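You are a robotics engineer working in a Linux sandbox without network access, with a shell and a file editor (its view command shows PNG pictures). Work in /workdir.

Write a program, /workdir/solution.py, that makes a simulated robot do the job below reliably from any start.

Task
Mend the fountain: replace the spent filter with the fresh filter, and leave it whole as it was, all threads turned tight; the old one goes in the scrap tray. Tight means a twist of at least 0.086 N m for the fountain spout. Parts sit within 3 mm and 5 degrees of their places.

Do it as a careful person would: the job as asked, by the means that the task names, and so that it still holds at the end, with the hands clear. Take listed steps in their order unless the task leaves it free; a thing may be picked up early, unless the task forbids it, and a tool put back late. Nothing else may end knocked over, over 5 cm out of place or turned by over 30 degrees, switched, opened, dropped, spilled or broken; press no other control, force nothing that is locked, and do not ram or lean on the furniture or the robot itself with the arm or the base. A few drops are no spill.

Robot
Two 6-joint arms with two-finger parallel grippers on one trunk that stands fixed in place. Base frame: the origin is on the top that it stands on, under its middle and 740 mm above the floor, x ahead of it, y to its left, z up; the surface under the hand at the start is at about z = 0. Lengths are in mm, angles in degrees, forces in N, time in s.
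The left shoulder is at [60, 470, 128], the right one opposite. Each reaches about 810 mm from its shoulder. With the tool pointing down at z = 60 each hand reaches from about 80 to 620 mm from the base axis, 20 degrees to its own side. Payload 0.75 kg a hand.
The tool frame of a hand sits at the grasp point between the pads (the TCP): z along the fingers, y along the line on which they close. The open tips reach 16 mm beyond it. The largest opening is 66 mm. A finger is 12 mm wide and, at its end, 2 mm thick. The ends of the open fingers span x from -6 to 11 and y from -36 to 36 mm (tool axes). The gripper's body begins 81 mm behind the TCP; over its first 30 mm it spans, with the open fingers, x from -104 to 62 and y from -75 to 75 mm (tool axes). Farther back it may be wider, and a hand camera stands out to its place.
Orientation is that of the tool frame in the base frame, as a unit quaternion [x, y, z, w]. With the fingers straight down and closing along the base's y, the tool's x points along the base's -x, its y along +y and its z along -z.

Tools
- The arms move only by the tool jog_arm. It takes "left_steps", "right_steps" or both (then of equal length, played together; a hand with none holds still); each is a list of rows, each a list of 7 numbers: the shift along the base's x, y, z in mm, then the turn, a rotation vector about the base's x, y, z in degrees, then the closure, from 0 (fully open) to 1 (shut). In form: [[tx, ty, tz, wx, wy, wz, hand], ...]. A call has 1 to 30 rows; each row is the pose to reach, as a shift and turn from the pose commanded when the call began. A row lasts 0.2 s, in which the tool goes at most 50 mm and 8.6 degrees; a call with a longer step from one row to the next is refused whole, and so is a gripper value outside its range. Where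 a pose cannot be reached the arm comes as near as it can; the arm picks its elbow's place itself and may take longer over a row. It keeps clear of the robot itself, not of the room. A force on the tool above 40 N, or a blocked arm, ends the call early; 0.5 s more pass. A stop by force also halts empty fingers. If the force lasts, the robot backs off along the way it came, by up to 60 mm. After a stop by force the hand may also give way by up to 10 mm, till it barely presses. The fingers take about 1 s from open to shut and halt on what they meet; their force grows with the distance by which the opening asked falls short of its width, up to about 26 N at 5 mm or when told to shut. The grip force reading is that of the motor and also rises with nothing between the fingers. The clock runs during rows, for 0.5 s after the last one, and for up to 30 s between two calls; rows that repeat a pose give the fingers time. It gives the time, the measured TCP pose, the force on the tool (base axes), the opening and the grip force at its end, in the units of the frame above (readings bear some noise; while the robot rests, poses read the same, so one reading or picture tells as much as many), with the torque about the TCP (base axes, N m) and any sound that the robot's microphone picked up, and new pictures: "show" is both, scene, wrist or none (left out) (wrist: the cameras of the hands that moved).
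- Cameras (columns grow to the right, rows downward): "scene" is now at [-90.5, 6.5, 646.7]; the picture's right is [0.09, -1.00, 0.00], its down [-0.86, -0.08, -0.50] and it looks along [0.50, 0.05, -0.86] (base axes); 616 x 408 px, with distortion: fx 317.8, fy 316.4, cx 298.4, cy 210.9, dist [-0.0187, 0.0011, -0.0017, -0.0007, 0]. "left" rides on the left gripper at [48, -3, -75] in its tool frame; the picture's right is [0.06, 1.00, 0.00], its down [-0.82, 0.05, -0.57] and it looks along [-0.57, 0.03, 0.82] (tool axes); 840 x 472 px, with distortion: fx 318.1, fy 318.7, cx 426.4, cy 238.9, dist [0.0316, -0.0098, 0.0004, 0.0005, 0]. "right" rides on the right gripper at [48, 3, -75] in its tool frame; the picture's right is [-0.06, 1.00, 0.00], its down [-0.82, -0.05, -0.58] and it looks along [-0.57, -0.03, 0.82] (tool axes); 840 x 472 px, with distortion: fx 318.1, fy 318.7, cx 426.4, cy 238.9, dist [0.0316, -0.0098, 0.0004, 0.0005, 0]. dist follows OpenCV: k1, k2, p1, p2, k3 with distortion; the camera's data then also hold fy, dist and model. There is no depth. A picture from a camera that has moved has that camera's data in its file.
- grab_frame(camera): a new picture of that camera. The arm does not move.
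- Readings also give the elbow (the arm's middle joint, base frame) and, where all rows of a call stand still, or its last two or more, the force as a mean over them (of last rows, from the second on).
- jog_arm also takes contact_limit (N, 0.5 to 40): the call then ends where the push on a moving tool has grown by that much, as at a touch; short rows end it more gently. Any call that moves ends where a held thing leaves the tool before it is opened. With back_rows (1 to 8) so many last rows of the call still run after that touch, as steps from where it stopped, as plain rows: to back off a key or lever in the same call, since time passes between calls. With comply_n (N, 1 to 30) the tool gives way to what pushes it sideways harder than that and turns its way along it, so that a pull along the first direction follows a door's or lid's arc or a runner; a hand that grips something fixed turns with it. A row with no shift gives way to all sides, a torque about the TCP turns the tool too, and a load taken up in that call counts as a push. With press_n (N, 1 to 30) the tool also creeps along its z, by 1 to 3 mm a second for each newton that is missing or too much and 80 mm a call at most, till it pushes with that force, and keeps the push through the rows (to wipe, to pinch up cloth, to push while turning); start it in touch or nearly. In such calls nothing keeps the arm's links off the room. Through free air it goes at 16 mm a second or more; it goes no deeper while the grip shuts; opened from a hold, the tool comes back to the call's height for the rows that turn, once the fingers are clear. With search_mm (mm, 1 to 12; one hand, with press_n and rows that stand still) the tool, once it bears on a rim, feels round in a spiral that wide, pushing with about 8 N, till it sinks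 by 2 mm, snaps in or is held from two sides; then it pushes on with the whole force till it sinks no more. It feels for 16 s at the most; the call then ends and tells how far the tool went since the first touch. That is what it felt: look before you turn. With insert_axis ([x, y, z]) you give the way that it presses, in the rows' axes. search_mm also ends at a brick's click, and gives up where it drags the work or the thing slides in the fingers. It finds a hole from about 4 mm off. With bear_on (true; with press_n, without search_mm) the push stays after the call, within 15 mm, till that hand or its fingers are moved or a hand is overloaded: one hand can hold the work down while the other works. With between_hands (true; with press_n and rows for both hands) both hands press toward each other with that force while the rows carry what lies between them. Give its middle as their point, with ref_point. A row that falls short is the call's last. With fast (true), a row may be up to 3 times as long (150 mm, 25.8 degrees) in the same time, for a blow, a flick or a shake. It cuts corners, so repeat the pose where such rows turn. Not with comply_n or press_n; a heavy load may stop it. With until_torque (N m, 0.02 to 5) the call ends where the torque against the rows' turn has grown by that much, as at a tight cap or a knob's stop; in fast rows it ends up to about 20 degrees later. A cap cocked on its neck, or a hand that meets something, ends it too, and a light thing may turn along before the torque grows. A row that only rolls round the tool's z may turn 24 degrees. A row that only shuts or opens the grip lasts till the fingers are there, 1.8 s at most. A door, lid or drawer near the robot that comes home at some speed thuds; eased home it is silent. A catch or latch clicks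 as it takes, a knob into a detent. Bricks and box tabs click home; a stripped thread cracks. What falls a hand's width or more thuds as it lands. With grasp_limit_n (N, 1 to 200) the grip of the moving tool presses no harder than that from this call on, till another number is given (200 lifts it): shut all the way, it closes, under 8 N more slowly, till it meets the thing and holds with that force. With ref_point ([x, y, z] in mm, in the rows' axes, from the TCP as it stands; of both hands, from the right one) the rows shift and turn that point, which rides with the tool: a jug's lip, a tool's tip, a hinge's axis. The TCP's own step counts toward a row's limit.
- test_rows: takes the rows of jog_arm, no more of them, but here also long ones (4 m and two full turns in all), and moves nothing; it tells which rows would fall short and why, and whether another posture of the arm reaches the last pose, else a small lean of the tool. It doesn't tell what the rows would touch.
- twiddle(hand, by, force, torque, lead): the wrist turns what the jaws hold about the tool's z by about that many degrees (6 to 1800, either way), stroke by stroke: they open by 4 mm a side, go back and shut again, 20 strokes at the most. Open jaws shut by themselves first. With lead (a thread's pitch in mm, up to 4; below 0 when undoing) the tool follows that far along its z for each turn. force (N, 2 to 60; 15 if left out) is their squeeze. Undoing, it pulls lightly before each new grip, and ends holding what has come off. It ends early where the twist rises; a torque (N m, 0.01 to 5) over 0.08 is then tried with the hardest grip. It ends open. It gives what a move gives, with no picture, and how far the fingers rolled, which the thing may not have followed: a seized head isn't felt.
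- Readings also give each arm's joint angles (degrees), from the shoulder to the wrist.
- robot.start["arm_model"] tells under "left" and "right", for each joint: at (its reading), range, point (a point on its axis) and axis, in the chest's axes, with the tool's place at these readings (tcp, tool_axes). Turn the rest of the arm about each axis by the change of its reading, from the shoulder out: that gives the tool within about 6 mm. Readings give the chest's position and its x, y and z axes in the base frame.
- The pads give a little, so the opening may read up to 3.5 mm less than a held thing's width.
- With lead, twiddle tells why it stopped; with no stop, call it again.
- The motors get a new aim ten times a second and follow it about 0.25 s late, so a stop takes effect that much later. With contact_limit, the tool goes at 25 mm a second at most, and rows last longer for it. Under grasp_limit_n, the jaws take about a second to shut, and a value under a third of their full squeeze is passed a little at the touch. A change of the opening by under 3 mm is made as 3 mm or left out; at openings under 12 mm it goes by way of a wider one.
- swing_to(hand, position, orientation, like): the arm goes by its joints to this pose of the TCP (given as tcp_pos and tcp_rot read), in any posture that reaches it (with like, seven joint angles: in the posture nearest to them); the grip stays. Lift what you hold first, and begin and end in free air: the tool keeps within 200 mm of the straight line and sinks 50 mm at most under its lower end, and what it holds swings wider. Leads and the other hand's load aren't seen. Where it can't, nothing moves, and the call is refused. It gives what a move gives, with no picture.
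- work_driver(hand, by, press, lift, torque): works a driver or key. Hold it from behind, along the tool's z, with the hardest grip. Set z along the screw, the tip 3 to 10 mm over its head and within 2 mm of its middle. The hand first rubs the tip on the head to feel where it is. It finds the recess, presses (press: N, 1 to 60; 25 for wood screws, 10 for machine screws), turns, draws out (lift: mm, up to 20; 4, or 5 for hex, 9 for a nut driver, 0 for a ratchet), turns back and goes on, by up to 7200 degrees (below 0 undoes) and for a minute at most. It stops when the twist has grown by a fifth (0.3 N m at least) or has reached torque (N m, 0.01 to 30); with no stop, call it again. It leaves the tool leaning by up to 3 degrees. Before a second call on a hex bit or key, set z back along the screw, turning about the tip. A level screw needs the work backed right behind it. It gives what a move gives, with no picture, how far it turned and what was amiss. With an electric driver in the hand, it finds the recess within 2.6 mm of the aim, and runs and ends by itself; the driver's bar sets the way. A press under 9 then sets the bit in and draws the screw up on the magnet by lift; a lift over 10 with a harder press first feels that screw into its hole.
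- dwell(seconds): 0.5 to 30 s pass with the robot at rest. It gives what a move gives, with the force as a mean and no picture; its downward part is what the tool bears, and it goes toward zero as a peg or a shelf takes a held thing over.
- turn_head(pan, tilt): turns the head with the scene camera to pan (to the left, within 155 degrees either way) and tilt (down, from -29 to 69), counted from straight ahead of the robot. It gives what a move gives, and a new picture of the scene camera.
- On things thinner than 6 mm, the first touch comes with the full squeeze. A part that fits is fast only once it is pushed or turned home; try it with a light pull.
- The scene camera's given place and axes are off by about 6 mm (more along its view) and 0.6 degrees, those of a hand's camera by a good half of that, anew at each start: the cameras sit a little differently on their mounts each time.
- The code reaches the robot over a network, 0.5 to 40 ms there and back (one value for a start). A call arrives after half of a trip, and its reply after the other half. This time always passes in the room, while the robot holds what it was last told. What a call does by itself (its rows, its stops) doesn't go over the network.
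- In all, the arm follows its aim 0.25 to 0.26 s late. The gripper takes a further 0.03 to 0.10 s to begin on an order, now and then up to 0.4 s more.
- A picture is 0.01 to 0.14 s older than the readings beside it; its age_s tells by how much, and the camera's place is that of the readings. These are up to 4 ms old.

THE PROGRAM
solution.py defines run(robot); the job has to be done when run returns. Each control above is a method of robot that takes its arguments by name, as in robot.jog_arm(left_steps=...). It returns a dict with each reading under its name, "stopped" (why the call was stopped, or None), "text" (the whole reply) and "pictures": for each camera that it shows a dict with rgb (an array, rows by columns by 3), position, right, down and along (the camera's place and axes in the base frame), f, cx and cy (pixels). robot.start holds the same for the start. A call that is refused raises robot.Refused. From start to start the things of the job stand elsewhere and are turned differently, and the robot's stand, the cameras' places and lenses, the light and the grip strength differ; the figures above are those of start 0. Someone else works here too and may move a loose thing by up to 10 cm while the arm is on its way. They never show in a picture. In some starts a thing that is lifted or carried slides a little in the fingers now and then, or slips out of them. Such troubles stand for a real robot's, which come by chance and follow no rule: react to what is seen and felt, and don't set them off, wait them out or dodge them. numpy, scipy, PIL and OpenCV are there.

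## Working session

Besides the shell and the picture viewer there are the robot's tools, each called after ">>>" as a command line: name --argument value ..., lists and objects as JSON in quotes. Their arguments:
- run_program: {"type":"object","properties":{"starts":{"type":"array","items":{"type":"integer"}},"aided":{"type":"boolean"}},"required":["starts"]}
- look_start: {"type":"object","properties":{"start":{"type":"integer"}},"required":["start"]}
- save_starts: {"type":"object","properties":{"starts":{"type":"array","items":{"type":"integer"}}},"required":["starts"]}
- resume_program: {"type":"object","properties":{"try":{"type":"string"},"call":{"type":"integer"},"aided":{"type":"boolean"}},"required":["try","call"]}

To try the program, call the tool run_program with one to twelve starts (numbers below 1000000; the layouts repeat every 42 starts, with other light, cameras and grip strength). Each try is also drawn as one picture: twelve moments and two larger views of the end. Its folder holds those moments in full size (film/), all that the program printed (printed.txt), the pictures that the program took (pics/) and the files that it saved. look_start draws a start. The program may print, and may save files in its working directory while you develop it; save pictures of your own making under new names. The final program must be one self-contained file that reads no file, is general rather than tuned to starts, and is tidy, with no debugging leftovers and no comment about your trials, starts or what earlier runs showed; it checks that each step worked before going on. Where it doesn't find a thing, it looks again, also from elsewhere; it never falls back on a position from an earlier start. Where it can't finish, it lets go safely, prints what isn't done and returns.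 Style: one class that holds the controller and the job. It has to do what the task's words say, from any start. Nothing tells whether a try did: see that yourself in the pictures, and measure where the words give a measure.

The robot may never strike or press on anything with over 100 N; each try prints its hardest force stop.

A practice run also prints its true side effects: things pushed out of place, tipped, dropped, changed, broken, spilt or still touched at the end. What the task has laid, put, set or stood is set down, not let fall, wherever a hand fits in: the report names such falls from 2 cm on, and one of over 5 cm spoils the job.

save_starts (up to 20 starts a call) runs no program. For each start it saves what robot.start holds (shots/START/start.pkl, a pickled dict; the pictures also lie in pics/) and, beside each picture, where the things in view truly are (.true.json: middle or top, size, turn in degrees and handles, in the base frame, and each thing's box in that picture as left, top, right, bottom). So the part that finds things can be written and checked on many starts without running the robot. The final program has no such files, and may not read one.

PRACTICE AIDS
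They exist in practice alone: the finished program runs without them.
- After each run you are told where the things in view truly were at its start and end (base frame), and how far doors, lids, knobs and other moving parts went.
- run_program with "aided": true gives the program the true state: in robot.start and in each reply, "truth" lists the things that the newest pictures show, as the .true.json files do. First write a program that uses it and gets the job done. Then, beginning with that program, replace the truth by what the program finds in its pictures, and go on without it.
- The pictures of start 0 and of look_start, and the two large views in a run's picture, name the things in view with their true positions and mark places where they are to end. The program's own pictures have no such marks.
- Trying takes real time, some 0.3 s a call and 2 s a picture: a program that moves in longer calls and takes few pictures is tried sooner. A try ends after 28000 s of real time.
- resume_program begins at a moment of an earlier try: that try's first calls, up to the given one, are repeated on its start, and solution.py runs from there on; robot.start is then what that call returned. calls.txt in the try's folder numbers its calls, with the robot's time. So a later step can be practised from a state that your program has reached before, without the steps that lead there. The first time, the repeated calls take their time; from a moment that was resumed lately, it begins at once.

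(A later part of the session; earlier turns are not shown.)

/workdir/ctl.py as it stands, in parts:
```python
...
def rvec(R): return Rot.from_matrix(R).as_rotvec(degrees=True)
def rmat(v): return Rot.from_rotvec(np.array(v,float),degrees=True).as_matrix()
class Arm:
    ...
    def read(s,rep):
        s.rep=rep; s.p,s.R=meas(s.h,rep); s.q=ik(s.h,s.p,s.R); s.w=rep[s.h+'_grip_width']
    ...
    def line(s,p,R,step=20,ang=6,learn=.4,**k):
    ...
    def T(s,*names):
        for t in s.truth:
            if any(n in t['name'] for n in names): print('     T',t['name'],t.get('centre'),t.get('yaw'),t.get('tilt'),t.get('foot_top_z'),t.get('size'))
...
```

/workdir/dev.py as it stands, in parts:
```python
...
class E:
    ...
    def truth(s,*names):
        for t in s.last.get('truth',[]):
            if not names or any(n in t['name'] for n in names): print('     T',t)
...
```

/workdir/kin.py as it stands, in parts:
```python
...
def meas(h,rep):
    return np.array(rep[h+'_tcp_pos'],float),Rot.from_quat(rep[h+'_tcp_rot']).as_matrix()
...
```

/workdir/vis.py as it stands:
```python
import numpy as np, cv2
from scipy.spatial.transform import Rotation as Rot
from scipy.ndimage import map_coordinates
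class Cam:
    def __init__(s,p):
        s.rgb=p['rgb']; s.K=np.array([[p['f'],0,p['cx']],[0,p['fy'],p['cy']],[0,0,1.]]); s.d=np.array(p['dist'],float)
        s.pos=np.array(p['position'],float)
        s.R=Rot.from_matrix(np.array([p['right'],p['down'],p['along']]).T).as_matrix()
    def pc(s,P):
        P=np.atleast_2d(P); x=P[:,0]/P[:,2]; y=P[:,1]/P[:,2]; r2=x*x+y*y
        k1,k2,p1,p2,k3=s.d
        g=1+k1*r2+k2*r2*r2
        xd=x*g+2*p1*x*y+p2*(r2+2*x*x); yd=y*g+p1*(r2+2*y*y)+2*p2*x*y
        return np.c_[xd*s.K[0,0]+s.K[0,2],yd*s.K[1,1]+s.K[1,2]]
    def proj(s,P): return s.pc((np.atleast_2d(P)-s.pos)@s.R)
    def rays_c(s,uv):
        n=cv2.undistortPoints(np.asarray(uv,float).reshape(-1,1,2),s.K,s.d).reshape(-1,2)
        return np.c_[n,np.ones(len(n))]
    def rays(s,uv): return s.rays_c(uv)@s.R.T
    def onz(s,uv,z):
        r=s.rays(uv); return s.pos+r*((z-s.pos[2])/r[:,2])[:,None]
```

```bash
cd /workdir
python3 - <<'EOF'
import pickle,numpy as np,cv2
rows=[]
for s in(0,6):
    L=pickle.load(open(f'runs/012_start{s}/log.pkl','rb'))
    for h in('left','right'):
        P=[x[3] for x in L if x[0]=='pic' and x[1]==h]
        print([p[h+'_grip_width'] for p in P[7:12]])
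        rows.append(np.hstack([cv2.resize(P[i]['pictures'][h]['rgb'][130:250,270:600],None,fx=2.5,fy=2.5,interpolation=cv2.INTER_CUBIC) for i in((7,10) if s==0 else (7,9))]))
cv2.imwrite('tmp/m.png',np.vstack(rows)[...,::-1])
EOF
```

```text
[66.0, 46.1, 33.0, 0.0, 66.0]
[66.0, 46.1, 33.0, 0.0, 66.0]
[65.9, 46.1, 33.0, 0.0, 65.6]
[65.9, 46.1, 33.0, 0.0, 65.9]
```

View /workdir/tmp/m.png

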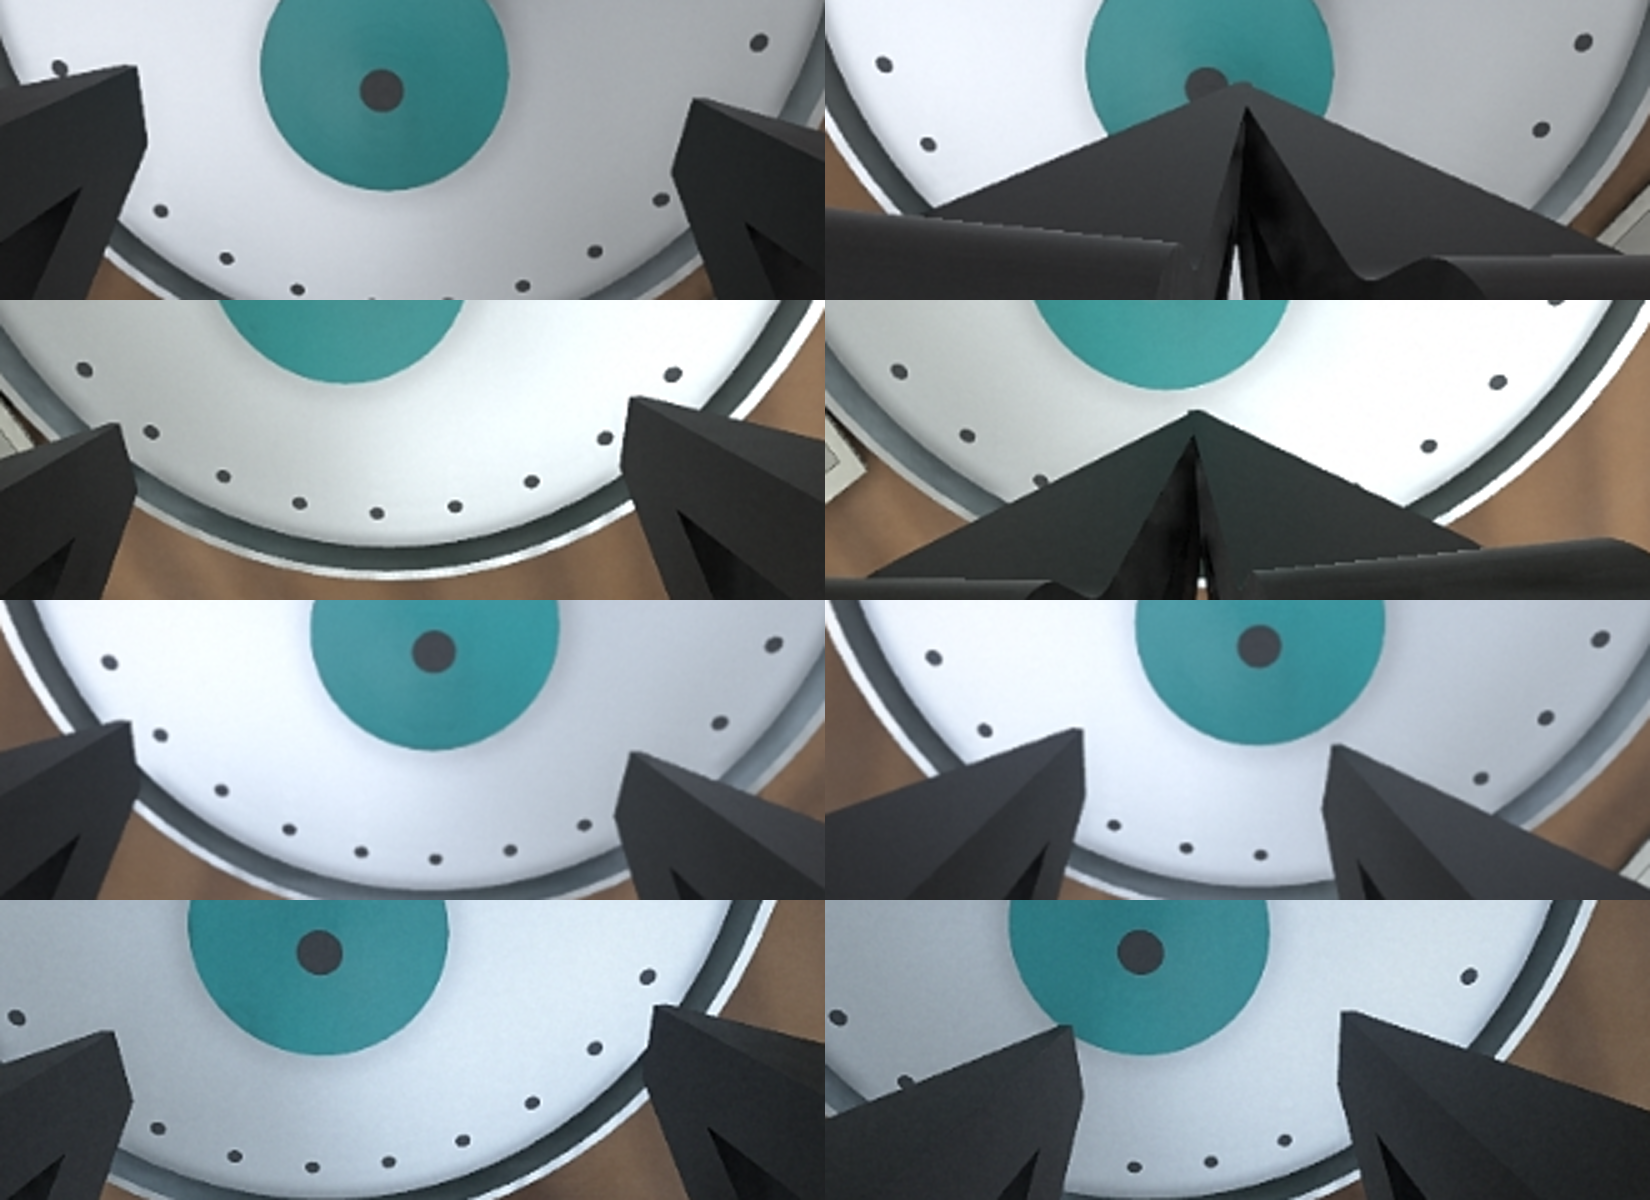

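```bash
cd /workdir; cat > fing.py <<'EOF'
from ctl import *
np.set_printoptions(suppress=True,linewidth=220,precision=2)
CAM={(0,'left'):[-2.91,-1.36,0.12,0.21,-0.17,-0.01],(0,'right'):[1.59,2.85,-4.84,0.06,0.12,-0.08],(6,'left'):[6.27,2.,-4.53,0.01,0.15,0.06],(6,'right'):[0.43,1.52,1.95,0.2,0.05,0.06],
(9,'left'):[3.16,2.23,-6.07,-0.14,0.14,0],(9,'right'):[1.73,-1.74,-10.03,0.16,0.16,-0.03],(40,'left'):[-1.46,2.69,-0.36,-0.15,-0.01,-0.08],(40,'right'):[0.23,-3.3,1.45,-0.13,0.12,-0.02]}
V=[]
for s in(0,6,9,40):
    L=pickle.load(open(f'runs/012_start{s}/log.pkl','rb'))
    for h in('left','right'):
        P=[x[3] for x in L if x[0]=='pic' and x[1]==h]
        X=np.mean([np.r_[meas(h,p)[1].T@(Cam(p['pictures'][h]).pos-meas(h,p)[0]),rvec(meas(h,p)[1].T@Cam(p['pictures'][h]).R)] for p in P],0)
        k=np.array(CAM[s,h])
        V.append(((s,h),X[:3]+k[:3],rmat(k[3:])@rmat(X[3:]),[(Cam(P[i]['pictures'][h]),P[i][h+'_grip_width']) for i in(7,8,9)],k))
def segs(G,w):
    xa,xb,ya,yb,yc,ox,oy,ix,iy=G; out=[]
    for sg in(1,-1):
        m=np.array([1,sg,1]); g=w/2
        A=np.array([xa,g+ya,16]);B=np.array([xb,g+yb,16]);C=np.array([xa,g+yc,16])
        for a,b,t in((C+np.array([ox,oy,-1])*10,C,np.linspace(0,.85,12)),(A,B,np.linspace(.15,.85,10)),(B,B+np.array([ix,iy,-1])*8,np.linspace(.15,1,8))):
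            for u in t: out.append(np.r_[(a+(b-a)*u)*m,(b-a)*m*sg])
    return np.array(out)
def prj(c,pos,R,S):
    p=c.pc((S[:,:3]-pos)@R); t=c.pc((S[:,:3]+S[:,3:]*.01-pos)@R)-p; t/=np.linalg.norm(t,axis=1)[:,None]
    return p,np.c_[-t[:,1],t[:,0]]
def search(g,p,n,W):
    t=np.arange(-W-2,W+2.01,.5); q=p[:,None]+n[:,None]*t[:,None]
    v=map_coordinates(g,[q[...,1],q[...,0]],order=1); d=v[:,4:]-v[:,:-4]; t=t[2:-2]
    i=d.argmax(1); pk=d.max(1); w=np.clip(d-pk[:,None]*.4,0,None)*(abs(t[None]-t[i][:,None])<2.5)
    return p+n*((w*t).sum(1)/np.maximum(w.sum(1),1e-9))[:,None],pk
G=np.array([8,-3,0,0,2,.35,.4,-.35,0.])
dz=np.zeros((8,3))
# coarse
for k,(key,pos,R,P,_) in enumerate(V):
    best=[]
    for z in np.arange(-8,12,.5):
        sc=0
        for c,w in P:
            p,n=prj(c,pos+[0,0,z],R,segs(G,w)); sc+=np.minimum(search(c.rgb.mean(2),p,n,3)[1],60).mean()
        best.append((sc,z))
    dz[k,2]=max(best)[1]; print(key,max(best))
for W in(9,6,4,3,2,2):
    M=[]
    for k,(key,pos,R,P,_) in enumerate(V):
        for c,w in P:
            p,n=prj(c,pos+dz[k],R,segs(G,w)); e,pk=search(c.rgb.mean(2),p,n,W); M.append((k,c,w,e,n,pk>30))
    def res(x):
        G=x[:9];dz=x[9:].reshape(8,3)
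        return np.concatenate([(((prj(c,V[k][1]+dz[k],V[k][2],segs(G,w))[0]-e)*n).sum(1))[ok] for k,c,w,e,n,ok in M]+[dz[:,:2].ravel()*2])
    S=least_squares(res,np.r_[G,dz.ravel()],loss='cauchy',f_scale=.5); G=S.x[:9];dz=S.x[9:].reshape(8,3)
    print(W,G,np.median(abs(S.fun)))
print(np.round(G,3).tolist())
for k in range(8): print(V[k][0],dz[k],'total z',V[k][4][2]+dz[k,2])
ims=[]
for k in(0,5):
    c,w=V[k][3][1]; im=cv2.resize(c.rgb,None,fx=4,fy=4,interpolation=cv2.INTER_CUBIC)
    p,n=prj(c,V[k][1]+dz[k],V[k][2],segs(G,w))
    for a,b in zip(p,n): cv2.line(im,tuple(np.int32(a*4+1.5)),tuple(np.int32(a*4+1.5+b*8)),(255,0,0))
    ims.append(im[520:1000,1120:2300])
cv2.imwrite('tmp/m.png',np.vstack(ims)[...,::-1])
EOF
python3 fing.py
```

```text
(0, 'left') (np.float64(177.66828455316653), np.float64(0.0))
(0, 'right') (np.float64(170.18566942484438), np.float64(-2.0))
(6, 'left') (np.float64(169.57905670444964), np.float64(-3.0))
(6, 'right') (np.float64(170.34297401722787), np.float64(-2.5))
(9, 'left') (np.float64(178.3904004844863), np.float64(0.0))
(9, 'right') (np.float64(179.59896038236545), np.float64(0.5))
(40, 'left') (np.float64(177.80263669526298), np.float64(-1.0))
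(40, 'right') (np.float64(175.61125266195725), np.float64(0.0))
9 [ 8.54 -1.15 -0.06 -0.1   0.22  0.2   0.52 -0.4   0.11] 0.17032896167386716
6 [ 8.53 -1.48 -0.06 -0.12  1.35  0.21  0.4  -0.33  0.09] 0.14685617278351443
4 [ 8.59 -1.49 -0.06 -0.12  1.15  0.2   0.43 -0.33  0.09] 0.15693035715887418
3 [ 8.57 -1.49 -0.06 -0.13  1.2   0.21  0.42 -0.33  0.09] 0.1616128878817012
2 [ 8.58 -1.49 -0.06 -0.12  1.17  0.21  0.42 -0.33  0.09] 0.15919784723454763
2 [ 8.58 -1.49 -0.06 -0.12  1.18  0.21  0.42 -0.33  0.09] 0.1601481030518843
[8.577, -1.486, -0.063, -0.125, 1.182, 0.206, 0.424, -0.326, 0.088]
(0, 'left') [ 0.16 -0.14  0.11] total z 0.23352004633737256
(0, 'right') [-0.04 -0.24 -0.72] total z -5.559238525801037
(6, 'left') [-0.06  0.12 -1.32] total z -5.851976302072048
(6, 'right') [-0.11  0.01 -1.51] total z 0.4424433589278851
(9, 'left') [0.08 0.11 0.1 ] total z -5.97171726877592
(9, 'right') [ 0.11 -0.29  0.6 ] total z -9.425805386615185
(40, 'left') [-0.02 -0.06 -0.17] total z -0.5341656845482116
(40, 'right') [-0.08 -0.15 -0.25] total z 1.2024251196264704
```

View /workdir/tmp/m.png

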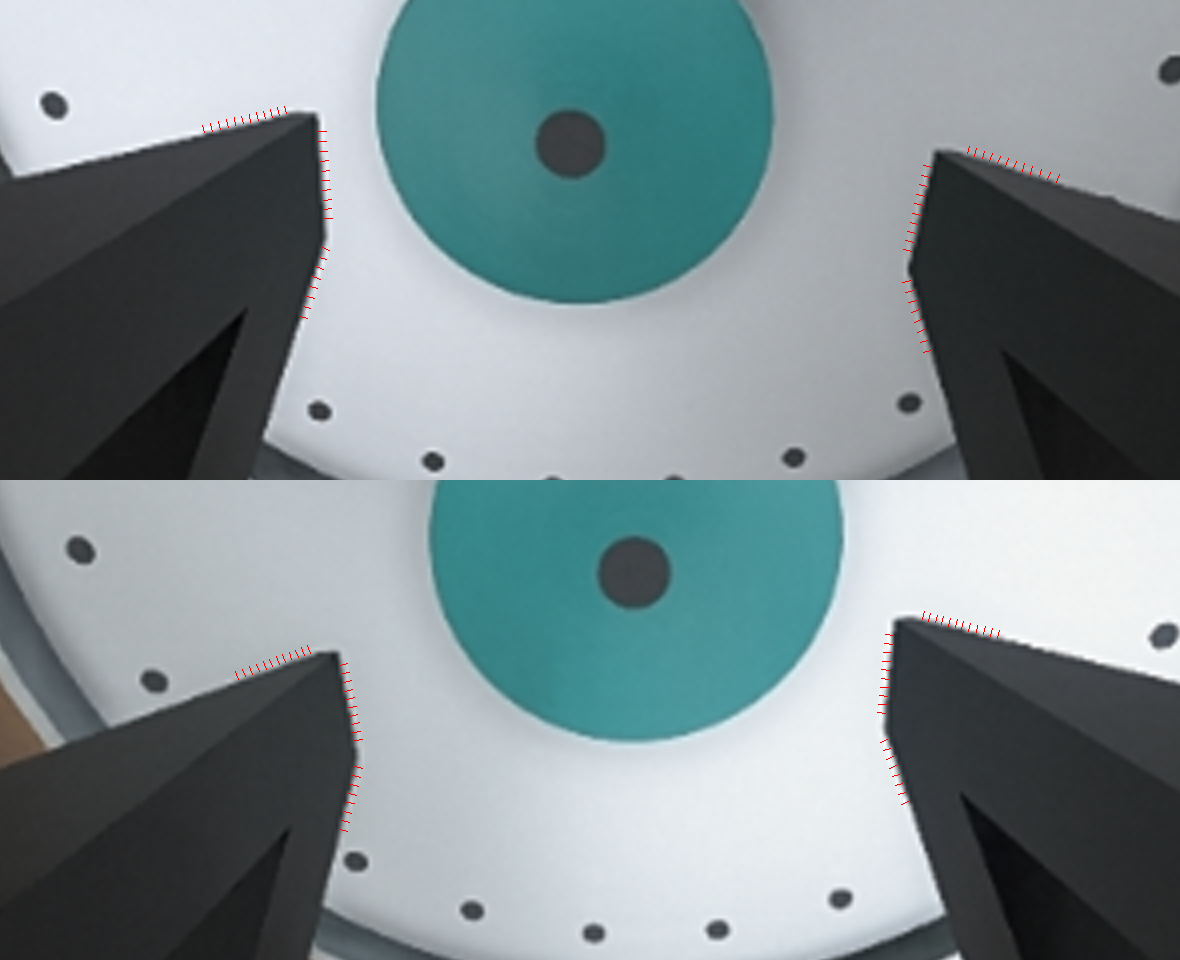

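```bash
cd /workdir
cat > job.py <<'EOF'
"""Replace the filter of the fountain.

Lengths are in mm, angles in degrees. The joints read a few degrees wrong, so each
arm first calibrates itself on the ring of holes in the drinking dish; from then on
all poses are true poses in the base frame.
"""
from types import SimpleNamespace

import cv2
import numpy as np
from scipy.ndimage import map_coordinates
from scipy.optimize import least_squares
from scipy.spatial.transform import Rotation

SIDE = {"left": 1, "right": -1}
SHOULDER = {hand: np.array([60.0, 470.0 * side, 128.0]) for hand, side in SIDE.items()}
UPPER_ARM = np.array([59.55, 0.0, 300.03])
FOREARM = 300.0
HAND = 199.74
WRIST_REACH = 599.0
JOINT_FRICTION = np.array([0.30, 0.46, 0.42, 0.14, 0.12, 0.28])
FULL_OPENING = 66.0
UP = np.array([0.0, 0.0, 1.0])

HOLE_COUNT, HOLE_RING, HOLE_HEIGHT = 24, 85.0, 91.0


# ---------------------------------------------------------------- geometry

def turn(vector):
    """Rotation matrix of a rotation vector."""
    return Rotation.from_rotvec(np.array(vector, float), degrees=True).as_matrix()


def turn_vector(matrix):
    return Rotation.from_matrix(matrix).as_rotvec(degrees=True)


def about_z(angle):
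    c, s = np.cos(np.radians(angle)), np.sin(np.radians(angle))
    return np.array([[c, -s, 0], [s, c, 0], [0, 0, 1]])


def about_y(angle):
    c, s = np.cos(np.radians(angle)), np.sin(np.radians(angle))
    return np.array([[c, 0, s], [0, 1, 0], [-s, 0, c]])


def pointing_down(yaw):
    """Tool orientation with the fingers down and the hand camera looking along yaw."""
    return about_z(yaw) @ np.diag([-1.0, 1.0, -1.0])


def wrapped(angle, period=360.0):
    return (angle + period / 2) % period - period / 2


def bearing(vector):
    return np.degrees(np.arctan2(vector[1], vector[0]))


def at_height(point, z):
    return np.array([point[0], point[1], z], float)


def tool_pose(hand, joints):
    upper = about_z(joints[0]) @ about_y(joints[1])
    fore = upper @ about_y(joints[2])
    axes = fore @ about_z(joints[3]) @ about_y(joints[4]) @ about_z(joints[5])
    return SHOULDER[hand] + upper @ UPPER_ARM + fore[:, 2] * FOREARM + axes[:, 2] * HAND, axes


def joint_angles(hand, position, axes):
    wrist = position - axes[:, 2] * HAND - SHOULDER[hand]
    length = np.linalg.norm(UPPER_ARM)
    crank = np.arctan2(UPPER_ARM[0], UPPER_ARM[2])
    bend = np.arccos(np.clip((wrist @ wrist - length ** 2 - FOREARM ** 2) / (2 * length * FOREARM), -1, 1))
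    lean = (np.arctan2(np.hypot(wrist[0], wrist[1]), wrist[2])
            - np.arctan2(FOREARM * np.sin(bend), length + FOREARM * np.cos(bend)))
    waist, shoulder, elbow = bearing(wrist), np.degrees(lean - crank), np.degrees(bend + crank)
    rest = (about_z(waist) @ about_y(shoulder + elbow)).T @ axes
    return np.array([waist, shoulder, elbow, bearing(rest[:, 2]),
                     np.degrees(np.arccos(np.clip(rest[2, 2], -1, 1))),
                     bearing([-rest[2, 0], rest[2, 1]])])


def gravity_sag(joints):
    """How far the command of each joint has to lead to hold the arm's own weight."""
    upper = (about_y(joints[1]) @ UPPER_ARM)[0] / 1000
    fore = np.sin(np.radians(joints[1] + joints[2])) * FOREARM / 1000
    tool = np.sin(np.radians(joints[1] + joints[2] + joints[4])) * HAND / 1000
    return -np.array([0, 2.6 * upper + 2.05 * fore + 2 * tool, 1.95 * fore + 2 * tool, 0, 2.3 * tool, 0])


# ---------------------------------------------------------------- cameras

def make_view(picture):
    axes = np.array([picture["right"], picture["down"], picture["along"]], float).T
    return SimpleNamespace(
        rgb=picture["rgb"].astype(np.float32),
        position=np.array(picture["position"], float),
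        axes=Rotation.from_matrix(axes).as_matrix(),
        lens=np.array([[picture["f"], 0, picture["cx"]],
                       [0, picture.get("fy", picture["f"]), picture["cy"]], [0, 0, 1.0]]),
        dist=np.array(picture.get("dist", np.zeros(5)), float))


def moved_view(view, position, axes):
    return SimpleNamespace(**{**vars(view), "position": position, "axes": axes})


def project(view, points):
    local = (np.asarray(points, float) - view.position) @ view.axes
    depth = np.maximum(local[..., 2], 1.0)
    x, y = np.clip(local[..., 0] / depth, -1.9, 1.9), np.clip(local[..., 1] / depth, -1.3, 1.3)
    r2 = x * x + y * y
    k1, k2, p1, p2, _ = view.dist
    gain = 1 + k1 * r2 + k2 * r2 * r2
    return np.stack([(x * gain + 2 * p1 * x * y + p2 * (r2 + 2 * x * x)) * view.lens[0, 0] + view.lens[0, 2],
                     (y * gain + p1 * (r2 + 2 * y * y) + 2 * p2 * x * y) * view.lens[1, 1] + view.lens[1, 2]], -1)


def sight_lines(view, pixels):
    flat = cv2.undistortPoints(np.asarray(pixels, float).reshape(-1, 1, 2), view.lens, view.dist).reshape(-1, 2)
    return np.c_[flat, np.ones(len(flat))] @ view.axes.T


def on_plane(view, pixels, z):
    lines = sight_lines(view, pixels)
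    return view.position + lines * ((z - view.position[2]) / np.minimum(lines[:, 2], -1e-3))[:, None]


def sample(channel, pixels):
    """Values of a one-channel picture, NaN outside it."""
    return map_coordinates(channel, [pixels[..., 1], pixels[..., 0]], order=1, cval=np.nan)


def outline(view, points, tangents):
    """Pixels of points on an edge, and the edge's normals there."""
    pixels = project(view, points)
    along = project(view, points + 0.01 * tangents) - pixels
    along /= np.maximum(np.linalg.norm(along, axis=-1, keepdims=True), 1e-9)
    return pixels, np.stack([-along[..., 1], along[..., 0]], -1)


def find_edges(channel, pixels, normals, window):
    """Where the channel rises most along each normal, and by how much."""
    steps = np.arange(-window - 1, window + 1.01, 0.5)
    profile = sample(channel, pixels[:, None] + normals[:, None] * steps[:, None])
    rise = np.nan_to_num(profile[:, 4:] - profile[:, :-4])
    steps = steps[2:-2]
    peak = rise.max(1)
    near = abs(steps - steps[rise.argmax(1)][:, None]) < 2.5
    weight = np.clip(rise - 0.4 * peak[:, None], 0, None) * near
    shift = (weight * steps).sum(1) / np.maximum(weight.sum(1), 1e-9)
    return pixels + normals * shift[:, None], peak


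# ---------------------------------------------------------------- vision

def fingertip_edges(opening):
    """Points and tangents of the silhouette of both fingertips, in tool axes."""
    points, tangents = [], []
    near, far, outer = (np.array([x, opening / 2 + y, 16.0]) for x, y in ((8.58, -0.06), (-1.49, -0.12), (8.58, 1.18)))
    edges = ((outer + [2.06, 4.24, -10], outer), (near, far), (far, far + [-2.61, 0.7, -8]))
    for side in (1, -1):
        mirror = np.array([1, side, 1])
        for start, end in edges:
            for share in np.linspace(0.15, 0.85, 9):
                points.append((start + (end - start) * share) * mirror)
                tangents.append((end - start) * mirror * side)
    return np.array(points), np.array(tangents)


def camera_by_fingertips(view, opening):
    """Place of a hand camera in tool axes, from a view whose pose is given in tool axes."""
    grey = view.rgb.mean(2)
    points, tangents = fingertip_edges(opening)
    normals = outline(view, points, tangents)[1]
    smooth = cv2.GaussianBlur(grey, (0, 0), 1.5)
    shifts = np.mgrid[-3:3.1:0.5, -3:3.1:0.5, -8:8.1:1.0].reshape(3, -1).T
    pixels = project(view, points[None] - shifts[:, None])
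    rise = np.nan_to_num(sample(smooth, pixels + 2 * normals) - sample(smooth, pixels - 2 * normals))
    shift = shifts[np.minimum(rise, 80).mean(1).argmax()]
    for window in (4, 2):
        edges, peak = find_edges(grey, project(view, points - shift), normals, window)
        good = peak > 20
        if good.mean() < 0.6:
            return None
        fit = least_squares(lambda s: ((project(view, points - s) - edges) * normals).sum(1)[good],
                            shift, loss="cauchy", f_scale=0.5)
        shift = fit.x
    return view.position + shift if np.median(abs(fit.fun)) < 0.5 else None


def dark_spots(view):
    grey = cv2.GaussianBlur(view.rgb.mean(2), (0, 0), 0.7)
    ground = cv2.morphologyEx(grey, cv2.MORPH_CLOSE, cv2.getStructuringElement(cv2.MORPH_ELLIPSE, (25, 25)))
    mask = (grey < 0.75 * ground) & (ground > 60)
    _, _, stats, centres = cv2.connectedComponentsWithStats(mask.astype(np.uint8))
    x, y, w, h, area = stats.T
    good = ((area > 6) & (area < 450) & (area > 0.5 * w * h) & (np.maximum(w, h) < 2.6 * np.minimum(w, h))
            & (x > 0) & (y > 0) & (x + w < grey.shape[1]) & (y + h < grey.shape[0]))
    return centres[good]


def find_hole_ring(view, guess, spread, tilt=np.eye(3)):
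    """Centre and axes of the dish's ring of holes near the guess, or None."""
    spots = dark_spots(view)
    if len(spots) < 6:
        return None
    origin = tilt.T @ (view.position - guess)
    lines = sight_lines(view, spots) @ tilt
    lines = lines[lines[:, 2] < -0.1]
    flat = origin[:2] - lines[:, :2] * (origin[2] / lines[:, 2])[:, None]
    grid = np.mgrid[-spread:spread + 1:2.0, -spread:spread + 1:2.0].reshape(2, -1).T
    distance = np.linalg.norm(flat[None] - grid[:, None], axis=2)
    radii = np.arange(71.0, 101, 2)
    votes = np.array([np.exp(-((distance - radius) / 2.5) ** 2).sum(1) for radius in radii])
    best = None
    for k in np.argsort(-votes.max(1))[:3]:
        cell = votes[k].argmax()
        members = lines[abs(distance[cell] - radii[k]) < 5]
        if len(members) < 6:
            continue

        def in_dish(pose):
            axes = turn([pose[3], pose[4], 0])
            eye, rays = axes.T @ (origin - pose[:3]), members @ axes
            hits = eye[:2] - rays[:, :2] * (eye[2] / rays[:, 2])[:, None]
            return np.hypot(*hits.T), np.exp(1j * HOLE_COUNT * np.arctan2(hits[:, 1], hits[:, 0]))

        def misfit(pose, weight):
            radius, phase = in_dish(pose)
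            common = phase.sum() / abs(phase.sum())
            common = (phase * np.exp(-(np.angle(phase / common) / 0.4) ** 2)).sum()
            return np.r_[radius - HOLE_RING, weight * HOLE_RING / HOLE_COUNT * np.angle(phase / common),
                         0.02 * pose[3:]]

        pose = np.r_[origin + (np.r_[grid[cell], 0] - origin) * HOLE_RING / radii[k], 0, 0]
        for weight, scale in ((0, 1.0), (0.3, 0.7), (1, 0.3)):
            pose = least_squares(misfit, pose, args=(weight,), loss="cauchy", f_scale=scale, max_nfev=40).x
        good = np.hypot(*misfit(pose, 1)[:-2].reshape(2, -1)) < 0.8
        if good.sum() >= 6 and (best is None or good.sum() > best.count):
            phase = np.degrees(np.angle(in_dish(pose)[1][good].sum())) / HOLE_COUNT
            best = SimpleNamespace(centre=guess + tilt @ pose[:3], count=int(good.sum()),
                                   axes=tilt @ turn([pose[3], pose[4], 0]) @ about_z(phase))
    return best


#VISION2


class FountainMender:
    """The controller of both arms and the steps of the job."""

    def __init__(self, robot):
        self.robot = robot
        self.reading = robot.start
        self.arms = {hand: SimpleNamespace(
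            name=hand, offsets=np.zeros(6), bias=np.zeros(6), mount_shift=np.zeros(3), mount_turn=np.eye(3),
            opening=FULL_OPENING, calibrated=False) for hand in SIDE}
        self.take_reading(robot.start)
        for arm in self.arms.values():
            arm.command = arm.joints + gravity_sag(arm.joints)
            camera = make_view(robot.start["pictures"][arm.name])
            arm.mount = (arm.axes.T @ (camera.position - arm.position), arm.axes.T @ camera.axes)
        self.fountain = None

    # ------------------------------------------------------------ moving

    def take_reading(self, reply):
        self.reading = reply
        for hand, arm in self.arms.items():
            axes = Rotation.from_quat(reply[hand + "_tcp_rot"]).as_matrix()
            arm.joints = joint_angles(hand, np.array(reply[hand + "_tcp_pos"], float), axes)
            arm.position, arm.axes = tool_pose(hand, arm.joints + arm.offsets)
            arm.width = reply[hand + "_grip_width"]
            arm.twist = np.array(reply[hand + "_ft_torque"]) @ axes[:, 2]

    def joints_for(self, arm, position, axes):
        return joint_angles(arm.name, np.asarray(position, float), axes) - arm.offsets

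    def reaches(self, arm, position, axes=pointing_down(0)):
        return np.linalg.norm(position - axes[:, 2] * HAND - SHOULDER[arm.name]) < WRIST_REACH

    def outward(self, arm, position):
        """The yaw at which the wrist's roll is in the middle of its range."""
        return bearing(position[:2] - SHOULDER[arm.name][:2])

    def play(self, arm, commands, **options):
        """Send joint commands as rows; False if the robot ended the call early."""
        path, last = [], arm.command
        for command in commands:
            (p0, a0), (p1, a1) = tool_pose(arm.name, last), tool_pose(arm.name, command)
            only_rolls = np.allclose(last[:5], command[:5])
            angle = abs(command[5] - last[5]) / 22 if only_rolls else np.linalg.norm(turn_vector(a1 @ a0.T)) / 8.2
            count = int(max(1, np.ceil(np.linalg.norm(p1 - p0) / 48), np.ceil(angle)))
            path += [last + (command - last) * (i + 1) / count for i in range(count)]
            last = command
        while path:
            count = 1
            while count < min(30, len(path)) and abs(path[count][5] - arm.command[5]) < 170:
                count += 1
            position, axes = tool_pose(arm.name, arm.command)
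            poses = [tool_pose(arm.name, command) for command in path[:count]]
            rows = [np.r_[p - position, turn_vector(a @ axes.T), 1 - arm.opening / FULL_OPENING].tolist()
                    for p, a in poses]
            reply = self.robot.jog_arm(**{arm.name + "_steps": rows}, **options)
            arm.command, path = path[count - 1], path[count:]
            self.take_reading(reply)
            if reply["stopped"]:
                arm.command = arm.joints + gravity_sag(arm.joints) + arm.bias
                return False
        return True

    def move(self, arm, position, axes=None, step=25.0, learn=0.4):
        """Go straight to a pose, leading each joint by its friction and sag."""
        axes = arm.axes if axes is None else axes
        shift = np.asarray(position, float) - arm.position
        first, last = arm.joints[5], self.joints_for(arm, position, axes)[5]
        rolled = arm.axes @ about_z(last - first)
        swing = turn_vector(axes @ rolled.T)
        if abs(swing[2]) > 1e-6 and abs(wrapped(last - first)) > 180:
            swing = swing
        count = int(max(1, np.ceil(np.linalg.norm(shift) / step),
                        np.ceil((np.linalg.norm(swing) + abs(last - first)) / 7.5)))
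        commands, before = [], arm.joints
        for share in np.arange(1, count + 1) / count:
            joints = self.joints_for(arm, arm.position + shift * share, turn(swing * share) @ arm.axes)
            joints[5] = first + (last - first) * share
            direction = np.clip((joints - before) * count / 0.1, -1, 1)
            commands.append(joints + gravity_sag(joints) + JOINT_FRICTION * direction + arm.bias)
            before = joints
        done = self.play(arm, commands)
        if done:
            arm.bias = np.clip(arm.bias + learn * np.clip(before - arm.joints, -0.5, 0.5), -0.9, 0.9)
        return done

    def settle(self, arm, position, axes, tolerance=0.7, tries=6):
        """Go to a pose and correct until the readings agree with it."""
        for _ in range(tries):
            if not self.move(arm, position, axes):
                return False
            miss = (arm.position - position) * [1, 1, 0.5]
            if np.linalg.norm(miss) < tolerance and np.linalg.norm(arm.axes[:, 2] - axes[:, 2]) < 0.008:
                break
        return True

    def resync(self, arm):
        """In free air, make the robot's commanded pose the one that is tracked here."""
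        arm.command = arm.joints + gravity_sag(arm.joints) + arm.bias
        position, axes = tool_pose(arm.name, arm.command)
        self.take_reading(self.robot.swing_to(hand=arm.name, position=position.tolist(),
                                              orientation=Rotation.from_matrix(axes).as_quat().tolist()))

    def roll(self, arm, angle, speed=20.0):
        """Turn the wrist's last joint alone; positive is clockwise seen from above."""
        count = int(np.ceil(abs(angle) / speed))
        return self.play(arm, [arm.command + [0, 0, 0, 0, 0, angle * (i + 1) / count] for i in range(count)])

    def set_opening(self, arm, opening, **options):
        arm.opening = opening
        return self.play(arm, [arm.command], **options)

    # ------------------------------------------------------------ seeing

    def mount_of(self, arm):
        return arm.mount[0] + arm.mount_shift, arm.mount_turn @ arm.mount[1]

    def look(self, arm):
        """A picture of the hand's camera with the camera's true pose."""
        view = make_view(self.robot.grab_frame(camera=arm.name)["pictures"][arm.name])
        place, axes = self.mount_of(arm)
        return moved_view(view, arm.position + arm.axes @ place, arm.axes @ axes)

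    def fit_calibration(self, arm, sightings, fingertips):
        """Joint offsets and camera mount that put the dish level and in one place in all sightings."""
        def misfit(x):
            rows = [x[:6] / [3, 0.6, 0.6, 3, 3, 3], x[6:9] / 5, x[9:12] / 0.3, (x[12:14] - self.fountain[:2]) / 2]
            if fingertips is not None:
                rows.append((arm.mount[0] + x[6:9] - fingertips) / 0.3)
            phases = []
            for joints, centre, axes in sightings:
                position, tool = tool_pose(arm.name, joints + x[:6])
                camera = tool @ turn(x[9:12]) @ arm.mount[1]
                dish = camera @ axes
                eye_level = position + tool @ (arm.mount[0] + x[6:9]) + camera @ centre + 45 * (dish[:, 2] - UP)
                rows += [(eye_level - [x[12], x[13], HOLE_HEIGHT]) / 0.3, np.degrees(dish[:2, 2]) / 0.15]
                phases.append(bearing(dish[:, 0]))
            phases = wrapped(np.array(phases) - phases[0], 360 / HOLE_COUNT)
            return np.concatenate(rows + [(phases - phases.mean()) / 0.15])

        start = np.r_[arm.offsets, arm.mount_shift, turn_vector(arm.mount_turn), self.fountain[:2]]
        fit = least_squares(misfit, least_squares(misfit, start).x, loss="soft_l1")
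        arm.offsets, arm.mount_shift, arm.mount_turn = fit.x[:6], fit.x[6:9], turn(fit.x[9:12])
        self.take_reading(self.reading)
        return at_height(fit.x[12:14], 0), np.sqrt(np.mean(fit.fun ** 2))

    def calibrate(self, arm):
        yaw = self.outward(arm, self.fountain)
        sightings, fingertips = [], None
        self.set_opening(arm, 46.0)
        for back, height, roll in ((30, 205, 0), (0, 190, 0), (0, 190, 100), (0, 190, -100), (110, 200, -30), (110, 230, 30)):
            position = at_height(self.fountain, height) - about_z(yaw)[:, 0] * back
            self.move(arm, position, pointing_down(yaw - roll))
            self.play(arm, [arm.command])
            view = self.look(arm)
            ring = find_hole_ring(view, at_height(self.fountain, HOLE_HEIGHT), 50)
            if ring is None or ring.count < 8:
                continue
            sightings.append((arm.joints, view.axes.T @ (ring.centre - view.position), view.axes.T @ ring.axes))
            if len(sightings) >= 4 and fingertips is None:
                fingertips = camera_by_fingertips(moved_view(view, *self.mount_of(arm)), arm.width)
            centre, error = self.fit_calibration(arm, sightings, fingertips)
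            print(arm.name, ring.count, centre, round(error, 2), arm.offsets, arm.mount_shift, fingertips)
        self.fountain = centre
        arm.calibrated = True
        self.set_opening(arm, FULL_OPENING)

#JOB2


def run(robot):
    FountainMender(robot).run()
EOF
python3 - <<'EOF'
s=open('/workdir/job.py').read()
old=s[s.index("        first, last = arm.joints[5], self.joints_for"):s.index("        commands, before = [], arm.joints")]
new="""        first, last = arm.joints[5], self.joints_for(arm, position, axes)[5]
        swing = np.cross(arm.axes[:, 2], axes[:, 2])
        swing *= np.degrees(np.arctan2(np.linalg.norm(swing), arm.axes[:, 2] @ axes[:, 2])) / max(
            np.linalg.norm(swing), 1e-9)
        spin = last - first - wrapped(self.outward(arm, position) - self.outward(arm, arm.position))
        count = int(max(1, np.ceil(np.linalg.norm(shift) / step), np.ceil(np.hypot(np.linalg.norm(swing), spin) / 7.5)))
"""
s=s.replace(old,new)
open('/workdir/job.py','w').write(s)
EOF
cat > harness.py <<'EOF'
"""dev only: logging robot proxy + checkpoints"""
import pickle, os, sys, numpy as np, copy
np.set_printoptions(suppress=True,linewidth=220,precision=2)
class Proxy:
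    def __init__(s,robot,n0=0):
        s._r=robot; s.start=robot.start; s.Refused=robot.Refused; s.n=n0; s.log=[]; s.truth={}; s.job=None; s.verbose=0
        s._t(robot.start)
    def _t(s,rep):
        for t in rep.get('truth',[]) or []: s.truth[t['name']]=t
    def __getattr__(s,name):
        f=getattr(s._r,name)
        def call(**k):
            rep=f(**k); s.n+=1; s._t(rep)
            st=None
            if s.job is not None and rep.get('pictures'):
                st={h:copy.deepcopy(a) for h,a in s.job.arms.items()}
            s.log.append((s.n,name,k,rep,st))
            ex=[l for l in rep['text'].split('\n') if not l.startswith(('clock','left','right','chest','head','taken'))]
            if ex: print('   !!',s.n,name,ex)
            return rep
        return call
    def T(s,*names):
        for n,t in s.truth.items():
            if any(x in n for x in names) and 'centre' in t: print('     T',n,t['centre'],'yaw',t['yaw'],'tilt',t['tilt'],t['foot_top_z'])
    def mark(s,tag):
        st={k:v for k,v in vars(s.job).items() if k!='robot' and not callable(v)}
        st['reading']={k:v for k,v in st['reading'].items() if k!='pictures'}
        pickle.dump(st,open(f'ck_{s.n}.pkl','wb')); print('== checkpoint',s.n,tag)
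    def save(s): pickle.dump(s.log,open('log.pkl','wb'))
def restore(cls,robot,run,n):
    p=Proxy(robot,n); j=cls.__new__(cls); vars(j).update(pickle.load(open(f'/workdir/runs/{run}/ck_{n}.pkl','rb'))); j.robot=p; p.job=j
    return j,p
def fresh(cls,robot):
    p=Proxy(robot); j=cls(p); p.job=j
    return j,p
def view_of(entry,hand=None):
    import job
    n,name,k,rep,st=entry; cam=hand or list(rep['pictures'])[0]; v=job.make_view(rep['pictures'][cam])
    if cam=='scene': return v
    a=st[cam]; v=job.moved_view(v,a.position+a.axes@(a.mount[0]+a.mount_shift),a.axes@a.mount_turn@a.mount[1]); v.arm=a
    return v
def pics(run):
    return {e[0]:e for e in pickle.load(open(f'/workdir/runs/{run}/log.pkl','rb')) if e[3].get('pictures')}
EOF
cat > solution.py <<'EOF'
import sys; sys.path.insert(0,'/workdir')
from job import *
import harness
def run(robot):
    j,p=harness.fresh(FountainMender,robot)
    try:
        j.fountain=at_height(p.truth['fountain basin']['centre'],0)
        L,R=j.arms['left'],j.arms['right']
        for a in (L,R): j.resync(a)
        j.move(R,[250,-420,260],pointing_down(0),step=40)
        j.calibrate(L); p.mark('cal')
        a=L; yaw=j.outward(a,j.fountain)
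        def look():
            r=find_hole_ring(j.look(a),at_height(j.fountain,91),12); j.fountain=at_height(r.centre,0)
            print('ring',r.centre,r.axes[:2,2]*57.3,r.count,'tcp',a.position); p.T('spout','basin')
        j.move(a,at_height(j.fountain,175),pointing_down(yaw-110)); look()
        for k in range(5):
            j.settle(a,at_height(j.fountain,141+1.25*k),pointing_down(yaw-110)); look()
            j.set_opening(a,0,grasp_limit_n=15); print('grip',a.position,a.width)
            j.roll(a,-6,3); print('twist',a.twist)
            j.roll(a,-6,3); print('twist',a.twist)
            j.roll(a,-218,15); print('rolled',a.position,a.twist)
            if k==4: break
            j.set_opening(a,60); j.roll(a,230); look()
        p.mark('unscrewed')
    finally: p.save()
EOF
```

```text
(no output)
```

>>> run_program --starts '[0]' --aided true

```text
start 0: the program ran to its end; ended at 99 s after 88 calls; force stops 0; side effects: fn spout is still touched; picture: runs/013_start0/film.png
truly, at the start (base frame, mm): fountain basin middle [253.0, 26.0, 61.0], turned -81.0 degrees; fresh filter middle [285.0, -296.0, 15.0], turned -64.0 degrees; drinking dish middle [253.0, 26.0, 97.0], turned -81.0 degrees; fountain spout middle [253.0, 26.0, 128.0], turned -81.0 degrees; scrap top [271.0, 380.0, 4.0], turned -100.0 degrees; scrap tray middle [271.0, 380.0, 18.0], turned -100.0 degrees; leaflet middle [527.0, -119.0, 133.0], turned -90.0 degrees
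truly, at the end (base frame, mm): fountain basin middle [253.0, 26.0, 61.0], turned -81.0 degrees; fresh filter middle [285.0, -296.0, 15.0], turned -64.0 degrees; drinking dish middle [253.0, 26.0, 97.0], turned -81.0 degrees; fountain spout middle [254.0, 25.0, 135.0], turned -14.0 degrees; scrap top [271.0, 380.0, 4.0], turned -100.0 degrees; leaflet middle [527.0, -119.0, 133.0], turned -90.0 degrees; scrap tray middle [271.0, 380.0, 18.0], turned -100.0 degrees
tain spout [253.0, 26.0, 128.0] yaw -81.0 tilt 0 [112.0, 144.0]
grip [253.17  25.61 139.06] 43.0
twist 0.12421792601042699
twist 0.09067742019273228
rolled [253.54  26.   140.2 ] 0.10115406092945337
ring [253.7   25.71  90.84] [-0.04  0.09] 11 tcp [253.31  27.   138.7 ]
     T fountain basin [253.0, 26.0, 61.0] yaw -81.0 tilt 0 [0.0, 123.0]
     T fountain spout [253.0, 26.0, 129.0] yaw 149.0 tilt 0 [113.0, 145.0]
ring [253.7   25.71  91.  ] [0. 0.] 12 tcp [253.73  25.79 142.61]
     T fountain basin [253.0, 26.0, 61.0] yaw -81.0 tilt 0 [0.0, 123.0]
     T fountain spout [253.0, 26.0, 129.0] yaw 149.0 tilt 0 [113.0, 145.0]
grip [254.13  25.91 142.28] 43.9
twist 0.10835188603270354
twist 0.09240223374279952
rolled [252.84  25.27 143.33] 0.06298868054230283
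ring [253.47  25.66  90.76] [-0.02  0.12] 11 tcp [254.07  24.72 143.74]
     T fountain basin [253.0, 26.0, 61.0] yaw -81.0 tilt 0 [0.0, 123.0]
     T fountain spout [253.0, 26.0, 131.0] yaw 19.0 tilt 0 [115.0, 147.0]
ring [253.49  25.63  90.95] [-0.11  0.06] 12 tcp [253.75  25.42 143.85]
     T fountain basin [253.0, 26.0, 61.0] yaw -81.0 tilt 0 [0.0, 123.0]
     T fountain spout [253.0, 26.0, 131.0] yaw 19.0 tilt 0 [115.0, 147.0]
grip [253.73  25.82 143.46] 43.9
twist 0.10646980553326785
twist 0.12523149663029284
rolled [253.13  25.59 144.6 ] 0.10152783902453169
ring [253.77  25.57  90.93] [-0.11  0.09] 12 tcp [253.3   26.29 144.51]
     T fountain basin [253.0, 26.0, 61.0] yaw -81.0 tilt 0 [0.0, 123.0]
     T fountain spout [253.0, 26.0, 132.0] yaw -112.0 tilt 0 [116.0, 148.0]
ring [253.77  25.57  91.  ] [0. 0.] 12 tcp [253.52  25.71 145.98]
     T fountain basin [253.0, 26.0, 61.0] yaw -81.0 tilt 0 [0.0, 123.0]
     T fountain spout [253.0, 26.0, 132.0] yaw -112.0 tilt 0 [116.0, 148.0]
grip [253.52  25.68 144.83] 43.5
twist 0.1317739213641268
twist 0.059358260829604506
rolled [253.42  25.69 145.91] 0.0668755481025278
ring [253.77  25.57  91.  ] [ 0. -0.] 12 tcp [253.47  26.96 142.96]
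     T fountain basin [253.0, 26.0, 61.0] yaw -81.0 tilt 0 [0.0, 123.0]
     T fountain spout [253.0, 26.0, 133.0] yaw 117.0 tilt 0 [117.0, 149.0]
ring [253.68  25.7   90.98] [-0.1   0.04] 12 tcp [254.    25.89 145.93]
     T fountain basin [253.0, 26.0, 61.0] yaw -81.0 tilt 0 [0.0, 123.0]
     T fountain spout [253.0, 26.0, 133.0] yaw 117.0 tilt 0 [117.0, 149.0]
grip [254.42  25.51 146.  ] 43.5
twist 0.09670190693805977
twist 0.1261338415155128
rolled [253.15  24.91 147.08] 0.08715226244547288
== checkpoint 88 unscrewed
```

```bash
cd /workdir; head -c 3200 $(ls -d runs/*|tail -1)/printed.txt | cut -c1-170
```

```text
left 18 [252.83  26.19   0.  ] 0.32 [ 1.9  -0.01 -0.05 -2.94  1.81 -0.25] [-1.52  0.4  -1.78] None
left 13 [252.85  26.16   0.  ] 0.37 [ 1.64 -0.2   0.01 -2.98  1.77 -1.56] [-1.89  1.93 -0.79] None
left 12 [253.03  25.71   0.  ] 0.39 [ 1.96 -0.39  0.11 -2.95  2.08 -1.6 ] [-3.7  -0.85  0.43] None
left 12 [253.09  25.56   0.  ] 0.37 [ 1.97 -0.4   0.16 -2.96  2.02 -1.45] [-3.81 -0.78  0.2 ] [ 44.48  -4.98 -74.39]
left 17 [253.21  25.25   0.  ] 0.39 [ 1.97 -0.3  -0.01 -2.95  2.09 -0.99] [-3.82 -0.76  0.19] [ 44.48  -4.98 -74.39]
left 19 [253.15  25.41   0.  ] 0.44 [ 1.97 -0.32  0.03 -2.96  2.08 -1.14] [-3.79 -0.74  0.2 ] [ 44.48  -4.98 -74.39]
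== checkpoint 24 cal
ring [253.57  25.44  90.76] [-0.1   0.07] 14 tcp [256.74  27.25 177.1 ]
     T fountain basin [253.0, 26.0, 61.0] yaw -81.0 tilt 0 [0.0, 123.0]
     T fountain spout [253.0, 26.0, 128.0] yaw -81.0 tilt 0 [112.0, 144.0]
ring [253.63  25.68  90.93] [-0.07  0.07] 13 tcp [253.26  25.51 141.25]
     T fountain basin [253.0, 26.0, 61.0] yaw -81.0 tilt 0 [0.0, 123.0]
     T fountain spout [253.0, 26.0, 128.0] yaw -81.0 tilt 0 [112.0, 144.0]
grip [253.17  25.61 139.06] 43.0
twist 0.12421792601042699
twist 0.09067742019273228
rolled [253.54  26.   140.2 ] 0.10115406092945337
ring [253.7   25.71  90.84] [-0.04  0.09] 11 tcp [253.31  27.   138.7 ]
     T fountain basin [253.0, 26.0, 61.0] yaw -81.0 tilt 0 [0.0, 123.0]
     T fountain spout [253.0, 26.0, 129.0] yaw 149.0 tilt 0 [113.0, 145.0]
ring [253.7   25.71  91.  ] [0. 0.] 12 tcp [253.73  25.79 142.61]
     T fountain basin [253.0, 26.0, 61.0] yaw -81.0 tilt 0 [0.0, 123.0]
     T fountain spout [253.0, 26.0, 129.0] yaw 149.0 tilt 0 [113.0, 145.0]
grip [254.13  25.91 142.28] 43.9
twist 0.10835188603270354
twist 0.09240223374279952
rolled [252.84  25.27 143.33] 0.06298868054230283
ring [253.47  25.66  90.76] [-0.02  0.12] 11 tcp [254.07  24.72 143.74]
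     T fountain basin [253.0, 26.0, 61.0] yaw -81.0 tilt 0 [0.0, 123.0]
     T fountain spout [253.0, 26.0, 131.0] yaw 19.0 tilt 0 [115.0, 147.0]
ring [253.49  25.63  90.95] [-0.11  0.06] 12 tcp [253.75  25.42 143.85]
     T fountain basin [253.0, 26.0, 61.0] yaw -81.0 tilt 0 [0.0, 123.0]
     T fountain spout [253.0, 26.0, 131.0] yaw 19.0 tilt 0 [115.0, 147.0]
grip [253.73  25.82 143.46] 43.9
twist 0.10646980553326785
twist 0.12523149663029284
rolled [253.13  25.59 144.6 ] 0.10152783902453169
ring [253.77  25.57  90.93] [-0.11  0.09] 12 tcp [253.3   26.29 144.51]
     T fountain basin [253.0, 26.0, 61.0] yaw -81.0 tilt 0 [0.0, 123.0]
     T fountain spout [253.0, 26.0, 132.0] yaw -112.0 tilt 0 [116.0, 148.0]
ring [253.77  25.57  91.  ] [0. 0.] 12 tcp [253.52  25.71 145.98]
     T fountain basin [253.0, 26.0, 61.0] yaw -81.0 tilt 0 [0.0, 123.0]
     T fountain spout [253.0, 26.0, 132.0] yaw -112.0 tilt 0 [116.0, 148.0]
grip [253.52  25.68 144.83] 43.5
twist 0.1317739213641268
twist 0.059358260829604506
rolled [253.42  25.69 145.91] 0.0668755481025278
ring [253.77  25.57  91.  ] [ 0. -0.] 12 tcp [253.47  26.96 142.96]
     T fountain basin [253.0, 26.0, 61.0] yaw -81.0 tilt 0 [0.0, 123.0]
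     T fountain spout [253.0, 26.0, 133.0] yaw 117.0 tilt 0 [117.0, 149.0]
ring [253.68  25.7   90.98] [-0.1   0
```

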